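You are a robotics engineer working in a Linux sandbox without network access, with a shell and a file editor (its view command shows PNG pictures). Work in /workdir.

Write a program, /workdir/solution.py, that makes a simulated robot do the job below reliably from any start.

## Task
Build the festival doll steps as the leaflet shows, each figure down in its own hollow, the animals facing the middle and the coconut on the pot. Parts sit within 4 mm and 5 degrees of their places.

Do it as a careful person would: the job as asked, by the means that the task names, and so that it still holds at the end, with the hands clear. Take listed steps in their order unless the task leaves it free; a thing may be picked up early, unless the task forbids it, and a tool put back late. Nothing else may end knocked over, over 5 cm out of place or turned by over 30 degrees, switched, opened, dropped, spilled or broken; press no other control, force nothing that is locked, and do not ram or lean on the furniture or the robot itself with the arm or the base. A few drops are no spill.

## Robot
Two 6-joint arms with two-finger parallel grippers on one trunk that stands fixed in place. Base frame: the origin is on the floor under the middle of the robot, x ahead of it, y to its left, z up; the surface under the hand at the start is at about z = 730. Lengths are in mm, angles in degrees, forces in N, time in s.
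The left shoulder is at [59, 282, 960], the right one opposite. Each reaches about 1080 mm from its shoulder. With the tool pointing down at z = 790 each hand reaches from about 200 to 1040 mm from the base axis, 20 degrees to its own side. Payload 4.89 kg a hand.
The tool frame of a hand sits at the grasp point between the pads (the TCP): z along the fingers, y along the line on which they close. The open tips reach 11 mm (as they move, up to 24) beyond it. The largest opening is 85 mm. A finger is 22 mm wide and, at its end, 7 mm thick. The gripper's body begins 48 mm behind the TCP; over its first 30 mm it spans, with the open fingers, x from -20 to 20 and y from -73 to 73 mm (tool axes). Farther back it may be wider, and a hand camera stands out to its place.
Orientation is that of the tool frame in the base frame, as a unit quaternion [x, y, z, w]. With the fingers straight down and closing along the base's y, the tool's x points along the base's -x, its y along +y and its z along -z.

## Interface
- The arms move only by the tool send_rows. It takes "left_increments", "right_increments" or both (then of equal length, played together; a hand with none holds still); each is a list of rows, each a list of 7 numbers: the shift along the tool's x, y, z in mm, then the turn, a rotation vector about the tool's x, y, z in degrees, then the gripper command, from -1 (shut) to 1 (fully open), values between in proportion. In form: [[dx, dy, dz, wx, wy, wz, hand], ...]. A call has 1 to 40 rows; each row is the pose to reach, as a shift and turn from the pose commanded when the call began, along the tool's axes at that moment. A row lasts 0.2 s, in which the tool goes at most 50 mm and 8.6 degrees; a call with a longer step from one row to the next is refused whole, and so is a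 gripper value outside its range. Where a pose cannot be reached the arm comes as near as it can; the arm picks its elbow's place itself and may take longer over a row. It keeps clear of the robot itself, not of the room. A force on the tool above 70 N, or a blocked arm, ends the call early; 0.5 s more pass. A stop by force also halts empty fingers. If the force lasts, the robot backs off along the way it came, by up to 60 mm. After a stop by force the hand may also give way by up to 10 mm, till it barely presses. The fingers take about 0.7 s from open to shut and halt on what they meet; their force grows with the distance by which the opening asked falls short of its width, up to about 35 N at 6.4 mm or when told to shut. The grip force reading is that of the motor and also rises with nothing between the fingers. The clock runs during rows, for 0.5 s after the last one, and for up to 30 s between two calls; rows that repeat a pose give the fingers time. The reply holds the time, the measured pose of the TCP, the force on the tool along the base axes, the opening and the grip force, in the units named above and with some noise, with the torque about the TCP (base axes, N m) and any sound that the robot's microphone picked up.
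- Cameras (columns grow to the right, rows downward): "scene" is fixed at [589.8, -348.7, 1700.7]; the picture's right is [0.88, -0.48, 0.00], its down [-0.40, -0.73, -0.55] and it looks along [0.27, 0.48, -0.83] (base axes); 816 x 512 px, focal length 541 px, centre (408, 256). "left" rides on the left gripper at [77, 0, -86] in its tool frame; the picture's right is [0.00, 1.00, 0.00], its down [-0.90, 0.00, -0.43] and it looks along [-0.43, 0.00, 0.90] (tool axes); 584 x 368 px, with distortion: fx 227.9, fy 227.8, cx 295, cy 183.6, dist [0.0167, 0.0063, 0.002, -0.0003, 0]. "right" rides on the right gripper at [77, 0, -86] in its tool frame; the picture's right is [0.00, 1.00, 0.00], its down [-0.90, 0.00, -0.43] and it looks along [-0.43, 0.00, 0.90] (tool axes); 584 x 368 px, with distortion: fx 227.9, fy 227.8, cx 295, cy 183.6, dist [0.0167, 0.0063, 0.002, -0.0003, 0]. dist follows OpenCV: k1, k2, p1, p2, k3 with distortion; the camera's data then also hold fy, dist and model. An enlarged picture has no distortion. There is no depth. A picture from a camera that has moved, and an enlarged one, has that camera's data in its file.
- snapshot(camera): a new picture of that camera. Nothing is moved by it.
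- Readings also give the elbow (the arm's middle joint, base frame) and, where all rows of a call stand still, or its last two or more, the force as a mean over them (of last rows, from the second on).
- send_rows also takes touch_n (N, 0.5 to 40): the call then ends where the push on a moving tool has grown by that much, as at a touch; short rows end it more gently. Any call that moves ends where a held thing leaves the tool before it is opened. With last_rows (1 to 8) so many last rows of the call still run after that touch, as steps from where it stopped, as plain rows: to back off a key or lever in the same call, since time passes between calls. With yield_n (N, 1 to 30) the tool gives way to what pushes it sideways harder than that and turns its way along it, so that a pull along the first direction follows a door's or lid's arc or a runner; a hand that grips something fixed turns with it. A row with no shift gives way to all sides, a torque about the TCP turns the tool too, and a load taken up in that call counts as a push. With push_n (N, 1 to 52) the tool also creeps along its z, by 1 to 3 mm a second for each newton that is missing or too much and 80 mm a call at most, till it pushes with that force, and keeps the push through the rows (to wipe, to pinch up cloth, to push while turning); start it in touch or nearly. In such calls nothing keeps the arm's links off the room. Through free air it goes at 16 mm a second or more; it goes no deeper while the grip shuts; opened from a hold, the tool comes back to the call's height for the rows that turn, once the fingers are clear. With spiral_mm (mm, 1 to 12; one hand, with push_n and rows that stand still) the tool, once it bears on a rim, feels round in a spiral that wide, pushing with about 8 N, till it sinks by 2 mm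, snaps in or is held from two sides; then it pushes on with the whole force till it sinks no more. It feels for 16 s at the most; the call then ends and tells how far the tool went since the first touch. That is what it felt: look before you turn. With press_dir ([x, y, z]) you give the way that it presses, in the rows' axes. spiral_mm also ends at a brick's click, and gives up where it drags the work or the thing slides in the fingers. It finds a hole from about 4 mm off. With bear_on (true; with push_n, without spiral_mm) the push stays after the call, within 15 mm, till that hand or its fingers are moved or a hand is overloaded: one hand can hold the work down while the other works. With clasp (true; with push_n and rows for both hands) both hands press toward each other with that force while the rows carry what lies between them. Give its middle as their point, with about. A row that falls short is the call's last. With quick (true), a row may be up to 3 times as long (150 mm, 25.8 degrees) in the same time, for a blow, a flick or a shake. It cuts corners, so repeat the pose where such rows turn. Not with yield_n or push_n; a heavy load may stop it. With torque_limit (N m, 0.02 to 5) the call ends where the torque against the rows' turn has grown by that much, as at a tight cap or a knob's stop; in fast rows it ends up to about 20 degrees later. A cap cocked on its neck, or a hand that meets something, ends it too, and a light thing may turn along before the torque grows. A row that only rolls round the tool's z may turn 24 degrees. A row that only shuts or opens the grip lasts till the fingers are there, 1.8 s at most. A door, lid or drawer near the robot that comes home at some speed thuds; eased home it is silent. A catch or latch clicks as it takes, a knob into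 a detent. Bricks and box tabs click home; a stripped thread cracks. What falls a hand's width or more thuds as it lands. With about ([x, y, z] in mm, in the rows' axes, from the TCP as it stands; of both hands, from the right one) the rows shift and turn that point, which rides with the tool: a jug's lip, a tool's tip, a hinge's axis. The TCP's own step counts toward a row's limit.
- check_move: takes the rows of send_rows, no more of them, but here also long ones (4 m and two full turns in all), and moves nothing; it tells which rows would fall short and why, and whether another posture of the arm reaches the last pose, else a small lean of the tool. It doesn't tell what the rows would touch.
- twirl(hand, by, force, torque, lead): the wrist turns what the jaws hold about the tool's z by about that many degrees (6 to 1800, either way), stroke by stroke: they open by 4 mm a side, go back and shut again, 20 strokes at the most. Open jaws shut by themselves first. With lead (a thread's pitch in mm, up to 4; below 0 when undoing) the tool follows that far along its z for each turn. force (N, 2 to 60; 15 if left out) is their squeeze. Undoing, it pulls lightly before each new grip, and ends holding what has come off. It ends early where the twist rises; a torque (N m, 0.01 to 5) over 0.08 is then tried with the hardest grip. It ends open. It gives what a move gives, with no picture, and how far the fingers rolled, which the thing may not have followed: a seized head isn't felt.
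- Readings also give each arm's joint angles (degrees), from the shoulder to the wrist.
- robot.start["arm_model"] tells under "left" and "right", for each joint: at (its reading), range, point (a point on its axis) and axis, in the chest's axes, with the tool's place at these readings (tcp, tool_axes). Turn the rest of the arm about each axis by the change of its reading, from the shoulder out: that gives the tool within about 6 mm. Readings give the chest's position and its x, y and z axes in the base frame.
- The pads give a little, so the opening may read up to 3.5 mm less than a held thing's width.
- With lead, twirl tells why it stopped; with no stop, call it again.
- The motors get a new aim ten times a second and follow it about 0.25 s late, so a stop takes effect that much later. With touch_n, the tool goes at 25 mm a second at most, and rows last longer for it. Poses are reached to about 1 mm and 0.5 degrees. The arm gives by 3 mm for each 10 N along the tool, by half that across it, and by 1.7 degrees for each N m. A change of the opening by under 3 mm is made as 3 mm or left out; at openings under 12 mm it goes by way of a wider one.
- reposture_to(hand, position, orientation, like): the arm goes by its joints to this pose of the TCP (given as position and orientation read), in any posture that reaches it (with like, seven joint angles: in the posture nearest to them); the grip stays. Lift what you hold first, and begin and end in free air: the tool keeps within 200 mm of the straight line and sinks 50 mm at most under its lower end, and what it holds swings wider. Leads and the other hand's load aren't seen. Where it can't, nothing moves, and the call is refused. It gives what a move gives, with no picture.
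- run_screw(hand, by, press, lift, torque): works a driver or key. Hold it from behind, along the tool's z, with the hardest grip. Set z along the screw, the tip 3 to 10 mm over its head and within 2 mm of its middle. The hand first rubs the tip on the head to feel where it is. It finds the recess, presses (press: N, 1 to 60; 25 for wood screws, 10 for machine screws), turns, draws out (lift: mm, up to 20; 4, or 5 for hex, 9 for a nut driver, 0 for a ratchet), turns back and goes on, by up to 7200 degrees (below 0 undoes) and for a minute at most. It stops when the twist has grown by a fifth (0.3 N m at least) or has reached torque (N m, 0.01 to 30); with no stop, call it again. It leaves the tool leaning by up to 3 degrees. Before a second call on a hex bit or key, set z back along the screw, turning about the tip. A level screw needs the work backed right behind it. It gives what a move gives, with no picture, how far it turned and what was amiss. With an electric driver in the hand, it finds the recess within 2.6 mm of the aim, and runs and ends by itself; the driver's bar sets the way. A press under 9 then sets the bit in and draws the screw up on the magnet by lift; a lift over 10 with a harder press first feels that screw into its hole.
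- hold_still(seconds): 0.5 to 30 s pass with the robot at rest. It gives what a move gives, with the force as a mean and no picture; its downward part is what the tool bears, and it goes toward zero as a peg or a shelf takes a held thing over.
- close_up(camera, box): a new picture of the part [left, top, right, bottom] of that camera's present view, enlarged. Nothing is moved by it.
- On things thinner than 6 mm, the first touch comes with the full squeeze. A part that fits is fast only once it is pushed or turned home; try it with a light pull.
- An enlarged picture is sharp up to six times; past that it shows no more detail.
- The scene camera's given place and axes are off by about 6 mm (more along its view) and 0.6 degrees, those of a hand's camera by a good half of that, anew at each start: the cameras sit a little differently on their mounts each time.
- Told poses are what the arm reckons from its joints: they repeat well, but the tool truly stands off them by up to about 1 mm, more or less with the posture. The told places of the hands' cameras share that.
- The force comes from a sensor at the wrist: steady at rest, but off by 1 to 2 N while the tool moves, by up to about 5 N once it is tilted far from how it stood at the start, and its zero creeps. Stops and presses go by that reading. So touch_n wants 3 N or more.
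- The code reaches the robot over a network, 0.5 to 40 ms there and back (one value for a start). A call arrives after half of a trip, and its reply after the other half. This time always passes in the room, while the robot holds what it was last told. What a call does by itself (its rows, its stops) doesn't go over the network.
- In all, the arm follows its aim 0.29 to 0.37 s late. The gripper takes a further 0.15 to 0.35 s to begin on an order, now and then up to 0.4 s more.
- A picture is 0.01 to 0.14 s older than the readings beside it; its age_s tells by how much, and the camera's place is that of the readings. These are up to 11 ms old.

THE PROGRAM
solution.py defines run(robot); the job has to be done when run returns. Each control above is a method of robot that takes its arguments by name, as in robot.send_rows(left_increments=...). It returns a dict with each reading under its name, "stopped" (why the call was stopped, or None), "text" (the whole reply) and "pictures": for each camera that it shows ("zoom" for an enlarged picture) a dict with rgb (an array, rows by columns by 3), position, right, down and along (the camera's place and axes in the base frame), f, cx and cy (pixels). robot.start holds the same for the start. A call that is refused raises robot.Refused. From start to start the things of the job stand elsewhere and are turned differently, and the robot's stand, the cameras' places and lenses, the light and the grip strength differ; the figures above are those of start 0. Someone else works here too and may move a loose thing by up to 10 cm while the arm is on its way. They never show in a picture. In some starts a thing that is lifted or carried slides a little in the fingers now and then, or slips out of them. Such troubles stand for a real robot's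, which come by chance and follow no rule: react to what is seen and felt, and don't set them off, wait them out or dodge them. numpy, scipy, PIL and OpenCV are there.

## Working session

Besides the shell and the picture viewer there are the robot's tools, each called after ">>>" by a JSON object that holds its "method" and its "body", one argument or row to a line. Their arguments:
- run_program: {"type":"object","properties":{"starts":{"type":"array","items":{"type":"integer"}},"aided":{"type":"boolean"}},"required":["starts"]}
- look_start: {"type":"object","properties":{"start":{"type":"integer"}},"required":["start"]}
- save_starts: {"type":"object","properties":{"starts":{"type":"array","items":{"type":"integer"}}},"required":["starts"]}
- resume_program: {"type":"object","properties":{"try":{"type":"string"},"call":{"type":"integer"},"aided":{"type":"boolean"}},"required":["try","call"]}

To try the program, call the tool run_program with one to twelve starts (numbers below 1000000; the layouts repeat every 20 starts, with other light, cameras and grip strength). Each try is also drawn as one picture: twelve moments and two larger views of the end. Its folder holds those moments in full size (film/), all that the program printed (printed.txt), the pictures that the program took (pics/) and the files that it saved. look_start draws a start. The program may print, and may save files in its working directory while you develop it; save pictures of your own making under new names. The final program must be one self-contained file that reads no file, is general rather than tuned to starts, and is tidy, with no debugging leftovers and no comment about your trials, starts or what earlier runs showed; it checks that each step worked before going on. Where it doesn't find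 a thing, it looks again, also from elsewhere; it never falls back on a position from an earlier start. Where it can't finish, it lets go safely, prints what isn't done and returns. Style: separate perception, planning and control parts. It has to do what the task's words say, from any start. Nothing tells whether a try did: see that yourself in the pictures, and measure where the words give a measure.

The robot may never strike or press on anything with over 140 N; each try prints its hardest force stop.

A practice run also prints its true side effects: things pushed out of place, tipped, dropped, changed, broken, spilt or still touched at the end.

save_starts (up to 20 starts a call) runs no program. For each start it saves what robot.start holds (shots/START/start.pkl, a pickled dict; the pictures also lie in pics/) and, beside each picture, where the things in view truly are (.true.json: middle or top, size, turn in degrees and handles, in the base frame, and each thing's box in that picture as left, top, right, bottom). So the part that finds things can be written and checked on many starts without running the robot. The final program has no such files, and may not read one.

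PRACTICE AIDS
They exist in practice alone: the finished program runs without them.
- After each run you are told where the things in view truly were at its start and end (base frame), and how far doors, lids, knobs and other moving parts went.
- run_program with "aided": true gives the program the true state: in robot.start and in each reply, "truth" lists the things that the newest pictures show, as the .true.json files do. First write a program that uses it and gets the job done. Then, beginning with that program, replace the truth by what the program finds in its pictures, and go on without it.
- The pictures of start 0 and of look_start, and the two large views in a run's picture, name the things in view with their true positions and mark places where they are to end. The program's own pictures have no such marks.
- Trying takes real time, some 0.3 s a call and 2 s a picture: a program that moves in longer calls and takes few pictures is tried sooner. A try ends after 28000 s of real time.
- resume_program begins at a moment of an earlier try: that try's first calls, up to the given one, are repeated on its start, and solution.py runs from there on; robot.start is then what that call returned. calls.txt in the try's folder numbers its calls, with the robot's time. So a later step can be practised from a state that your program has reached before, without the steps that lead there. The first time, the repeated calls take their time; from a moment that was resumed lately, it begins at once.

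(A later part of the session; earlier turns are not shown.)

```bash
cd /workdir; wc -l src/*.py; cat src/a_geometry.py src/b_models.py
```

```text
   248 src/a_geometry.py
   319 src/b_models.py
   113 src/c_body.py
   341 src/d_vision.py
   324 src/e_world.py
   349 src/f_planning.py
   112 src/g_control.py
   337 src/h_job.py
  2143 total
"""Builds the festival doll steps with a two-armed robot.

The file has five parts: geometry, the models of the things, perception,
planning and control, followed by the job itself. Lengths are in mm, angles in
degrees, poses are 4 x 4 matrices in the robot's base frame.
"""
import collections
import contextlib
import functools
import itertools
from dataclasses import dataclass, field, replace

import cv2
import numpy as np
from scipy.spatial import ConvexHull
from scipy.spatial.transform import Rotation

# =============================================================================
# Geometry
# =============================================================================

X, Y, Z = np.eye(3)


def unit(v):
    v = np.asarray(v, float)
    return v / np.maximum(np.linalg.norm(v, axis=-1, keepdims=True), 1e-12)


def dot(a, b):
    return np.einsum("...k,...k->...", a, b)


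def off_line(point, a, b):
    """The distance of a point from the stretch between a and b."""
    share = np.clip(dot(point - a, b - a) / (dot(b - a, b - a) + 1e-9), 0, 1)
    off = a + share[..., None] * (b - a) - point
    return np.sqrt(dot(off, off))


def frame(rotation=None, origin=(0, 0, 0)):
    pose = np.eye(4)
    if rotation is not None:
        pose[:3, :3] = rotation
    pose[:3, 3] = origin
    return pose


def shift(x=0.0, y=0.0, z=0.0):
    return frame(None, (x, y, z))


def turn(axis, degrees):
    return frame(cv2.Rodrigues(np.radians(degrees) * np.asarray(axis, float))[0])


def twist(step):
    """The pose for a shift and a rotation vector, given as six numbers."""
    return frame(cv2.Rodrigues(np.radians(np.asarray(step[3:6], float)))[0], step[:3])


def untwist(pose):
    return np.r_[pose[:3, 3], Rotation.from_matrix(pose[:3, :3]).as_rotvec(degrees=True)]


def inverse(pose):
    return frame(pose[:3, :3].T, -pose[:3, :3].T @ pose[:3, 3])


def carry(pose, points):
    return np.asarray(points, float) @ pose[:3, :3].T + pose[:3, 3]


def apart(a, b):
    """The distance and the angle between two poses."""
    cosine = (np.sum(a[:3, :3] * b[:3, :3]) - 1) / 2
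    return np.linalg.norm(a[:3, 3] - b[:3, 3]), np.degrees(np.arccos(np.clip(cosine, -1, 1)))


def between(a, b, share):
    return a @ twist(share * untwist(inverse(a) @ b))


def heading(pose):
    return np.degrees(np.arctan2(pose[1, 0], pose[0, 0]))


def lean(pose):
    return np.degrees(np.arccos(np.clip(pose[2, 2], -1, 1)))


def wrap(degrees):
    return (degrees + 180.0) % 360.0 - 180.0


def box(x0, x1, y0, y1, z0, z1):
    return np.array(list(itertools.product((x0, x1), (y0, y1), (z0, z1))), float)


def prism(outline, width, middle=0.0):
    """An outline in x and z, drawn out along y."""
    return np.array([(x, middle + s * width / 2, z) for x, z in outline for s in (-1, 1)], float)


def circle(x, y, radius, corners=24):
    a = np.arange(corners) * 2 * np.pi / corners
    return np.c_[x + radius * np.cos(a), y + radius * np.sin(a)]


def lathe(profile, corners=24):
    """A profile of (radius, height) turned about z."""
    return np.vstack([np.c_[circle(0, 0, r, corners), np.full(corners, z)] for r, z in profile])


def level(outline, z):
    return np.c_[np.asarray(outline, float), np.full(len(outline), z)]


def rectangle(x, y, dx, dy):
    return [(x - dx / 2, y - dy / 2), (x + dx / 2, y - dy / 2), (x + dx / 2, y + dy / 2), (x - dx / 2, y + dy / 2)]


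def along(a, b, spacing):
    count = max(1, int(round(np.linalg.norm(b - a) / spacing)))
    return a + (b - a) * ((np.arange(count) + 0.5) / count)[:, None]


def grid(middle, first, second, step):
    """Points about the middle, out to the two given vectors either way."""
    a, b = (np.linspace(-1, 1, 2 * int(round(np.linalg.norm(v) / step)) + 1) for v in (first, second))
    return (middle + a[:, None, None] * first + b[:, None] * second).reshape(-1, 3)


def spiral(count):
    """Directions spread evenly over the sphere."""
    z, angle = (2 * np.arange(count) + 1) / count - 1, np.arange(count) * np.pi * (3 - np.sqrt(5))
    return np.c_[np.sqrt(1 - z * z) * np.cos(angle), np.sqrt(1 - z * z) * np.sin(angle), z]


class Solids:
    """A union of convex solids, each given by its corner points."""

    def __init__(self, pieces):
        self.hulls = [ConvexHull(points) for points in pieces]
        planes = [h.equations[np.unique(h.equations.round(3) + 0.0, axis=0, return_index=True)[1]] for h in self.hulls]
        self.first = np.cumsum([0] + [len(p) for p in planes[:-1]])
        self.planes = np.vstack(planes).astype(np.float32)
        self.corners = np.vstack([h.points[h.vertices] for h in self.hulls])
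        self.low, self.high = self.corners.min(0), self.corners.max(0)
        self.middle = (self.low + self.high) / 2
        self.extent = (self.high - self.low) / 2
        self.radius = np.linalg.norm(self.corners - self.middle, axis=1).max()

    def heights(self, points):
        return np.asarray(points, np.float32) @ self.planes[:, :3].T + self.planes[:, 3]

    def gaps(self, points):
        """How far each point lies outside each solid (never overstated; below 0 inside)."""
        return np.maximum.reduceat(self.heights(points), self.first, axis=1)

    def gap(self, points):
        return self.gaps(points).min(1)

    def hides(self, points, eye, skin=0.2):
        """Whether the line from each point to the eye passes through a solid."""
        hidden = np.zeros(len(points), bool)
        near = off_line(self.middle, eye, points) < self.radius - min(skin, 0)
        if near.any():
            start = self.heights(points[near]) + np.float32(skin)
            slope = self.heights(eye[None]) + np.float32(skin) - start
            cut = -start / np.where(np.abs(slope) < 1e-6, np.float32(1e-6), slope)
            enter = np.maximum.reduceat(np.where(slope <= -1e-6, cut, 0), self.first, axis=1)
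            leave = np.minimum.reduceat(np.where(slope > -1e-6, cut, 1), self.first, axis=1)
            hidden[near] = (np.maximum(enter, 0) < np.minimum(leave, 1)).any(1)
        return hidden

    def edges(self):
        """Each edge as (index of its solid, one end, other end, normals of its two faces)."""
        for index, hull in enumerate(self.hulls):
            normals = hull.equations[:, :3]
            for face, others in enumerate(hull.neighbors):
                for k, other in enumerate(others):
                    if other > face and normals[face] @ normals[other] < 0.9999:
                        a, b = hull.points[np.delete(hull.simplices[face], k)]
                        yield index, a, b, normals[face], normals[other]

    def surface(self, spacing):
        """Evenly spread points on the outside, with their normals and the index of their solid."""
        rng = np.random.default_rng(0)
        found = []
        for index, hull in enumerate(self.hulls):
            triangles = hull.points[hull.simplices]
            area = np.linalg.norm(np.cross(triangles[:, 1] - triangles[:, 0], triangles[:, 2] - triangles[:, 0]), axis=1) / 2
            count = int(np.ceil(area.sum() / spacing ** 2))
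            pick = np.searchsorted(np.cumsum(area), (np.arange(count) + 0.5) * area.sum() / count)
            points = np.einsum("nk,nkd->nd", rng.dirichlet((1, 1, 1), count), triangles[pick])
            found.append(np.c_[points, hull.equations[pick, :3], np.full(count, index)])
        found = np.vstack(found)
        found = found[self.gap(found[:, :3] + 0.1 * found[:, 3:6]) > 0]
        return found[:, :3], found[:, 3:6], found[:, 6].astype(int)


class Shape(Solids):
    """Coloured solids, with points on the edges and faces by which a camera knows them."""

    def __init__(self, pieces, lines=(), paint=None, spacing=1.5, tolerance=0.25):
        super().__init__([points for _, points in pieces])
        self.spacing, self.tolerance = spacing, tolerance
        colours = np.array([colour for colour, _ in pieces])
        self._sample_edges(colours, lines, spacing)
        self.face_points, self.face_normals, owner = self.surface(1.5 * spacing)
        self.face_colours = colours[owner].astype("U12")
        if paint:
            self.face_colours = paint(self.face_points, self.face_normals, self.face_colours)

    def _sample_edges(self, colours, lines, spacing):
        rows = [np.c_[p, np.tile(np.r_[unit(b - a), n1, n2, index], (len(p), 1))]
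                for index, a, b, n1, n2 in self.edges() for p in [along(a, b, spacing)]]
        rows = np.vstack(rows)
        points, n1, n2, owner = rows[:, :3], rows[:, 6:9], rows[:, 9:12], rows[:, 12].astype(int)
        alike = colours[owner][:, None] == colours[None, :]
        alike[np.arange(len(rows)), owner] = False
        sharp = dot(n1, n2) < np.cos(np.radians(38))
        keep = self.gap(points) > -0.05
        for a, b in ((n1, n2), (n2, n1)):
            onward = unit(b - a * dot(a, b)[:, None])
            below, above = (((self.gaps(points + 0.3 * onward + s * a) < 0) & alike).any(1) for s in (-0.03, 0.03))
            keep &= ~(below & ~above)
        rows = np.c_[rows[:, :12], sharp][keep]
        for line in lines:
            for a, b in zip(line[:-1], line[1:]):
                p = along(a, b, spacing)
                rows = np.vstack([rows, np.c_[p, np.tile(np.r_[unit(b - a), np.zeros(6), 1], (len(p), 1))]])
        self.edge_points, self.edge_tangents = rows[:, :3], rows[:, 3:6]
        self.edge_normals, self.edge_sharp = rows[:, 6:12].reshape(-1, 2, 3), rows[:, 12] > 0

    def seen_edges(self, eye):
        """Indices of the edge points that show from the eye (in the shape's frame), and which are outline."""
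        facing = np.einsum("nkd,nd->nk", self.edge_normals, eye - self.edge_points) > 0
        outline = facing[:, 0] != facing[:, 1]
        index = np.flatnonzero(outline | (self.edge_sharp & (facing.any(1) | ~self.edge_normals.any((1, 2)))))
        index = index[~self.hides(self.edge_points[index], eye)]
        return index, outline[index]


def loop(points):
    return np.vstack([points, points[:1]])

# =============================================================================
# Models of the things, each in a frame of its own with z up from its underside
# =============================================================================

TABLE_Z = 730.0
TRAY_Z = 738.0
BASE_HEIGHT = 18.0
TREAD_HEIGHT = 11.0
GROOVE_X, GROOVE_Y, GROOVE_DEPTH = 24.5, 98.0, 13.0
HOLLOW_RADIUS, HOLLOW_PITCH, HOLLOW_DEPTH = 17.7, 60.0, 6.0
BASE_HOLLOW_X = -92.5
SIDE_STEPS = ((-63.0, 44.0), (-11.0, 84.0), (41.0, 124.0))
APRON_SEAT = (-77.0, 13.5)
ARCH_SEAT = (74.0, 98.0)
COCONUT_SEAT = 28.5
ALL_ROUND = tuple(range(0, 360, 20))


def hollow_rims(x, z):
    return [loop(level(circle(x, k * HOLLOW_PITCH, HOLLOW_RADIUS, 32), z)) for k in (-1, 0, 1)]


def oval(x, z, rx, rz, corners=16):
    return circle(0, 0, 1, corners) * (rx, rz) + (x, z)


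def ball(x, y, z, radius):
    a = np.radians(np.arange(-75, 76, 30))
    return lathe(np.c_[radius * np.cos(a), radius * np.sin(a)], 12) + (x, y, z)


def foot(colour):
    return colour, lathe([(15.8, 0), (16.45, 0.8), (16.45, 7.2), (15.8, 8)])


def crosswise(outline):
    """A 7 mm board that faces along x."""
    return carry(turn(Z, 90), prism(outline, 7))


def notched_foot(depth, height):
    """The lower part of a board with two notches that straddle the sides."""
    end = [(116, 0), (104.2, 0), (102.7, 1.5), (102.7, height), (116, height)]
    bridge = [(102.7, depth), (93.3, depth), (93.3, height), (102.7, height)]
    middle = [(-91.8, 0), (91.8, 0), (93.3, 1.5), (93.3, height), (-93.3, height), (-93.3, 1.5)]
    return [end, bridge, middle] + [[(-y, z) for y, z in part] for part in (end, bridge)]


def base_shape():
    grooves = [loop(level(rectangle(GROOVE_X, s * GROOVE_Y, 175.3, 8.9), BASE_HEIGHT)) for s in (-1, 1)]
    return Shape([("pale", box(-122.5, 122.5, -120, 120, 0, BASE_HEIGHT))],
                 grooves + hollow_rims(BASE_HOLLOW_X, BASE_HEIGHT), spacing=3, tolerance=0.1)


def tread_shape():
    holes = [loop(level(rectangle(0, s * GROOVE_Y, 15.55, 9.5), TREAD_HEIGHT)) for s in (-1, 1)]
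    return Shape([("teal", box(-25, 25, -116, 116, 0, TREAD_HEIGHT))], holes + hollow_rims(0, TREAD_HEIGHT), spacing=2.5, tolerance=0.1)


def side_shape():
    outlines = [[(-87, 0), (-80.85, 0), (-80.85, 42.5), (-82.4, 44), (-87, 44)],
                [(-80.85, 0), (-73.15, 0), (-73.15, 29), (-80.85, 29)],
                [(-73.15, 0), (-36, 0), (-36, 44), (-71.6, 44), (-73.15, 42.5)],
                [(-36, 0), (16, 0), (16, 84), (-36, 84)],
                [(16, 0), (70.15, 0), (70.15, 122.5), (68.6, 124), (16, 124)],
                [(70.15, 0), (77.85, 0), (77.85, 111), (70.15, 111)],
                [(77.85, 0), (87, 0), (87, 124), (79.4, 124), (77.85, 122.5)]]
    tabs = [np.vstack([box(x - 7, x + 7, -4, 4, z, z + 6.5), box(x - 5, x + 5, -2, 2, z + 6.5, z + 9.5)]) for x, z in SIDE_STEPS]
    return Shape([("wood", p) for p in [prism(o, 8) for o in outlines] + tabs], spacing=2.5, tolerance=0.1)


def apron_shape():
    return Shape([("red", crosswise(o)) for o in notched_foot(15.5, 29)], spacing=2.5, tolerance=0.1)


ARCH_BANDS = (("blue", 72.0, 59.5), ("yellow", 83.5, 68.0), ("red", 102.3, 81.5))
ARCH_BANDS_Z = 22.0


def arch_shape():
    a = np.radians(np.arange(0, 181, 12))
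    bow = np.c_[116 * np.cos(a), 30 + 85.5 * np.sin(a)]
    a = np.radians(np.arange(0, 181, 4))
    lines = [np.c_[np.full(len(a), -3.5), ry * np.cos(a), ARCH_BANDS_Z + rz * np.sin(a)] for _, ry, rz in ARCH_BANDS]

    def paint(points, normals, colours):
        for colour, ry, rz in ARCH_BANDS[::-1]:
            inside = np.hypot(points[:, 1] / ry, (points[:, 2] - ARCH_BANDS_Z) / rz) < 1
            colours[inside & (normals[:, 0] < -0.9)] = colour
        return colours

    return Shape([("yellow", crosswise(o)) for o in notched_foot(13, 30) + [bow]], lines, paint, spacing=3)


def parrot_shape():
    return Shape([
        foot("red"),
        ("gold", box(-3, 3, -3, 3, 8, 16)),
        ("green", prism([(-7, 16.5), (3.3, 16.5), (10.3, 25.5), (9.8, 39.3), (-2.2, 39.3), (-8, 25)], 13.8)),
        ("green", prism([(-8.5, 20), (2.5, 23.3), (4, 33.7), (-2.5, 34.2)], 14.8)),
        ("green", prism([(-23, 12), (-23, 15.5), (-8.3, 25.8), (-6, 19.5)], 7.5)),
        ("green", prism(oval(5.9, 44.1, 8, 8), 11.8)),
        ("red", prism([(12, 47.5), (16.5, 45.5), (18.7, 40), (17, 39.5), (12, 40)], 5.7))])


def elephant_shape():
    return Shape([
        foot("yellow"),
        ("grey", box(-13, -6.5, -6.4, 6.4, 8, 22)), ("grey", box(2, 8.4, -6.4, 6.4, 8, 22)),
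        ("grey", prism(oval(-3, 31, 16.8, 12.2), 15.4)),
        ("red", box(-11.5, 3, -8.2, 8.2, 26.5, 43.5)),
        ("grey", prism(oval(13.9, 37.2, 9.1, 9.1), 13.7)),
        ("pink", prism(oval(9.8, 36.4, 4.3, 6.4), 17.6)),
        ("grey", prism([(17.5, 30), (22.5, 34), (23.2, 15), (20.2, 15)], 6.5))])


def cow_shape():
    return Shape([
        foot("green"),
        ("white", box(-13.3, -8.3, -6, 6, 8, 22)), ("white", box(4.3, 9.3, -6, 6, 8, 22)),
        ("white", prism(oval(-3, 28, 17, 9), 13.8)),
        ("orange", box(-11.8, -2.3, -7.5, 7.5, 23, 37.3)),
        ("white", prism(oval(3, 36.2, 5.2, 4.9), 11)),
        ("white", prism([(8.5, 35), (10.5, 44), (16, 44), (23.5, 35), (22, 30.7), (14, 30.7)], 11.2)),
        ("red", prism([(10.5, 44), (14, 44), (11.2, 54), (10.8, 54)], 8))])


def tower_shape():
    tiers = [(colour, np.vstack([box(-a, a, -a, a, z, z), box(-b, b, -b, b, z + 10.25, z + 10.25)]))
             for k, colour in enumerate(("orange", "white", "orange", "white"))
             for z, a, b in [(8 + 10.25 * k, 11.9 - 1.4 * k, 11 - 1.4 * k)]]
    return Shape([foot("red")] + tiers + [("gold", lathe([(4.2, 49), (5, 52), (1, 59)], 12))])


def drum_shape():
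    return Shape([
        foot("yellow"),
        ("blue", lathe([(12, 8), (16, 19.7), (16, 32), (12.3, 43.7)])),
        ("white", lathe([(12.6, 43.7), (12.6, 45.7)])),
        ("dark", lathe([(5.2, 45.7), (5.2, 46.1)], 16))])


def lamp_shape():
    return Shape([
        foot("gold"),
        ("gold", lathe([(12, 8), (4, 14)])),
        ("gold", lathe([(4, 14), (4, 26)], 16)),
        ("gold", lathe([(4, 25.5), (13, 29), (13, 39)])),
        ("gold", lathe([(3, 39), (3.5, 45), (1, 51)], 12))])


def pot_shape():
    return Shape([
        foot("gold"),
        ("gold", lathe([(13.5, 8), (20, 14), (20, 24), (18, 27), (13, 31)])),
        ("gold", lathe([(13, 31), (16, 37)]))], [loop(level(circle(0, 0, 11.5), 37))])


def coconut_shape():
    return Shape([
        ("brown", lathe([(9.5, 0), (9.5, 7)])),
        ("green", lathe([(14, 7), (14.5, 13)])),
        ("brown", lathe([(13.5, 12), (13.5, 19), (12.4, 21), (2.3, 32.3)])),
        ("brown", lathe([(5.9, 26), (2, 35.3)], 16))])


def basket_shape():
    fruit = [("orange", ball(x, y, 30.3, 5.7)) for x, y in circle(0, 0, 8, 6)]
    return Shape([
        foot("purple"),
        ("purple", lathe([(10.5, 8), (16, 15), (16, 27)])),
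        ("yellow", ball(0, 0, 38.3, 6))] + fruit)


def tray_shape(width):
    return Shape([("beige", box(-165, 165, -width / 2, width / 2, 0, TRAY_Z - TABLE_Z))], spacing=5, tolerance=0.6)


def leaflet_shape():
    return Shape([("white", carry(turn(Y, 29), box(0, 2, -213, 213, 0, 306)))], spacing=7, tolerance=2.0)


def blocks_shape(thickness):
    """The small blocks between which a board stands on its tray."""
    return Solids([box(-thickness / 2 - 10, thickness / 2 + 10, y - 9, y + 9, 0, 13) for y in (-62, 62)])


@dataclass
class Pinch:
    """Where the pads may close on a thing: about a point, with the tips so deep past it. In axes that are
    turned by `lie`, the line of closing is turned from y about z, and the tool is tilted from z about that line.
    A tilt of `tilting` adds one to the cost; `play` is how much wider than the thing the fingers may open."""
    point: tuple
    width: float
    depths: tuple
    turns: tuple = (0, 180)
    tilts: tuple = tuple(range(0, 131, 10))
    cost: float = 0.0
    lie: np.ndarray = field(default_factory=lambda: np.eye(4))
    tilting: float = 35.0
    play: float = 16.0
    in_recess: bool = False


def fallen(points, width, depth, normal, closing, **more):
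    """The pinches for a board that has fallen over, and lies with the normal up or down."""
    return [Pinch(point, width, (depth, depth - 3), tilts=(0, 15), cost=10, lie=frame(np.c_[np.cross(closing, up), closing, up]), **more)
            for point in points for up in (normal, -normal)]


def toppled(height, x=0.0):
    """The pinches that only serve to move a figure that lies on its side: across its foot, and from end to end."""
    return [Pinch((0, 0, 4), 32.9, (4,), ALL_ROUND, (70, 90, 110, 130, 160), cost=9),
            Pinch((x, 0, height / 2), height, (3, 1, -2), tilts=tuple(range(0, 181, 15)), cost=18, lie=turn(X, 90), tilting=np.inf)]


@dataclass(eq=False)
class Kind:
    """A sort of thing. `fold` counts the turns about z that leave it alike (0: round); `entry` is how
    far it sinks at its place; `blocks` is how its blocks on the tray are turned."""
    name: str
    shape: Shape
    fold: int
    count: int = 1
    entry: float = HOLLOW_DEPTH
    pinches: tuple = ()
    blocks: float = None

    @property
    def is_figure(self):
        return self.shape.radius < 60

    @property
    def spins(self):
        return [turn(Z, yaw) for yaw in np.arange(0, 360, 360 / (self.fold or len(ALL_ROUND)))]

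    def rests(self):
        """The likely poses of such a thing after a fall onto a level top, upright first."""
        hulls, corners = self.shape.hulls, self.shape.corners
        centre = np.average([hull.points[hull.vertices].mean(0) for hull in hulls], axis=0, weights=[hull.volume for hull in hulls])
        faces = ConvexHull(corners).equations
        heights = -faces @ np.r_[centre, 1]
        tipped = unit(level(circle(0, 0, 0.12, 12), 1))
        poses = [np.eye(4)]
        for face, height in sorted(zip(faces, heights), key=lambda entry: entry[1]):
            pose = frame(Rotation.align_vectors([-Z], [face[:3]])[0].as_matrix(), -face[3] * Z)
            steady = ((centre - corners) @ pose[:3, :3].T @ tipped.T).max(0).min() > height + 0.01
            if steady and all((other @ spin)[2, :3] @ pose[2, :3] < 0.95 for other in poses for spin in self.spins):
                poses.append(pose)
        return poses[:5]


IN_HOLLOWS = dict(width=31.6, depths=(4.2,), tilts=(0,), in_recess=True)
UP_TO_LEVEL = tuple(range(0, 91, 10))

BASE = Kind("base", base_shape(), 1, pinches=[Pinch((BASE_HOLLOW_X, y, BASE_HEIGHT), **IN_HOLLOWS) for y in (30, -30)])
SIDE = Kind("side", side_shape(), 1, 2, GROOVE_DEPTH, blocks=90, pinches=[
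    *(Pinch((x, 0, z), 8, (14, 4), tilts=UP_TO_LEVEL, cost=cost) for x, z, cost in ((-8, 70, 0), (35, 108, 0.5), (65, 105, 1), (-55, 30, 2))),
    *fallen([(51.5, 0, 100)], 71, 2.3, Y, X), *fallen([(-63, 0, 26.7)], 53.5, 2.3, Y, Z)])
APRON = Kind("apron", apron_shape(), 2, 1, 30.5, blocks=0, pinches=[
    *(Pinch((0, y, 20), 7, (12, 4), (90, 270), UP_TO_LEVEL, abs(y) / 30) for y in (0, -35, 35)),
    *fallen([(0, y, 14.5) for y in (-65, 0, 65)], 29, 1.8, X, Z)])
ARCH = Kind("arch", arch_shape(), 1, 1, 26, blocks=0, pinches=[
    *(Pinch((0, 100 * np.cos(a), 30 + 70 * np.sin(a)), 7, (14, 5), (90, 270), UP_TO_LEVEL, abs(np.cos(a)))
      for a in np.radians(np.arange(15, 166, 15))),
    *fallen([(0, y, 0) for y in (-109.35, 109.35)], 13.3, 1.8, X, Y, play=2.4, in_recess=True)])
TREAD = Kind("tread", tread_shape(), 2, 3, 9.5, [
    *(Pinch((0, y, TREAD_HEIGHT), **IN_HOLLOWS) for y in (30, -30)),
    *fallen([(0, y, 5.5) for y in (-70, 0, 70)], 50, 3.8, Z, X), *fallen([(0, y, 5.5) for y in (-30, 30)], 11, -6, X, Z)])
PARROT = Kind("parrot", parrot_shape(), 1, 2, pinches=[
    Pinch((0, 0, 30), 14.8, (6,)), Pinch((1, 0, 37), 13.8, (5.5, 3), cost=1),
    Pinch((7.4, 0, 39.3), 21.4, (11, 4, 1, -2), (90, 270), cost=2, lie=turn(Y, 16)), *toppled(52, 3)])
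ELEPHANT = Kind("elephant", elephant_shape(), 1, 2, pinches=[
    Pinch((-6, 0, 33), 16.4, (8, 4)), Pinch((1.6, 0, 31), 43.2, (8, 4, 1, -2), (90, 270), cost=2), *toppled(43.5, -5)])
COW = Kind("cow", cow_shape(), 1, 2, pinches=[
    Pinch((-6, 0, 29), 15, (6,)), Pinch((-8, 0, 33), 15, (5, 3), tilts=(20, 30, 40, 44, 60), cost=1),
    Pinch((1.8, 0, 31.2), 44.4, (8, 4, 1, -2), (90, 270), cost=4, lie=turn(Y, -10)), *toppled(41, -4)])
TOWER = Kind("tower", tower_shape(), 4, pinches=[Pinch((0, 0, 28), 21, (6, 2), (0, 90, 180, 270)), *toppled(59)])
DRUM = Kind("drum", drum_shape(), 0, pinches=[Pinch((0, 0, 26), 32, (9, 4), ALL_ROUND), *toppled(46)])
POT = Kind("pot", pot_shape(), 0, pinches=[Pinch((0, 0, 20), 39.5, (7, 4), ALL_ROUND), *toppled(37)[1:]])
LAMP = Kind("lamp", lamp_shape(), 0, 2, pinches=[Pinch((0, 0, 34), 26, (11, 5), ALL_ROUND), *toppled(51)])
BASKET = Kind("basket", basket_shape(), 6, pinches=[Pinch((0, 0, 21), 32, (8, 4), tuple(range(0, 360, 15))), *toppled(44)])
COCONUT = Kind("coconut", coconut_shape(), 0, 1, 8, [Pinch((0, 0, 15), 27, (5, 3), ALL_ROUND), *toppled(35)[1:]])
BOARD_TRAY = Kind("tray of boards", tray_shape(270), 2)
FIGURE_TRAY = Kind("tray of figures", tray_shape(300), 2)
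LEAFLET = Kind("leaflet", leaflet_shape(), 1)

KEPT_ON = {BOARD_TRAY: (TREAD, APRON, SIDE),
           FIGURE_TRAY: (ARCH, POT, LAMP, DRUM, BASKET, TOWER, ELEPHANT, PARROT, COW, COCONUT)}
PARTS = sum(KEPT_ON.values(), ())


@dataclass(eq=False)
class Place:
    """Where a thing belongs: its pose on the place that bears it, or on the base."""
    name: str
    kind: Kind
    offset: np.ndarray
    bearer: "Place" = None
    thing: "Thing" = None


def leaflet_places():
    """The places in the order of the leaflet's steps."""
    floor = BASE_HEIGHT - GROOVE_DEPTH
    places = [Place(f"{name} side", SIDE, shift(GROOVE_X, y, floor)) for name, y in (("left", GROOVE_Y), ("right", -GROOVE_Y))]
    places += [Place(kind.name, kind, shift(GROOVE_X + x, 0, floor + z)) for kind, (x, z) in ((ARCH, ARCH_SEAT), (APRON, APRON_SEAT))]
    low, middle, top = (Place(f"{name} tread", TREAD, shift(GROOVE_X + x, 0, floor + z))
                        for name, (x, z) in zip(("low", "middle", "top"), SIDE_STEPS))
    places += [low, middle, top]
    for tread, centre, flank in ((top, POT, PARROT), (middle, TOWER, ELEPHANT), (low, DRUM, COW), (None, BASKET, LAMP)):
        row = shift(0, 0, TREAD_HEIGHT - HOLLOW_DEPTH) if tread else shift(BASE_HOLLOW_X, 0, BASE_HEIGHT - HOLLOW_DEPTH)
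        inner = Place(centre.name, centre, row, tread)
        places += [inner] + [Place(f"{name} {flank.name}", flank, row @ shift(0, s * HOLLOW_PITCH) @ turn(Z, -90 * s), tread)
                             for name, s in (("left", 1), ("right", -1))]
        if centre is POT:
            places.append(Place("coconut", COCONUT, shift(0, 0, COCONUT_SEAT), inner))
    return places
```

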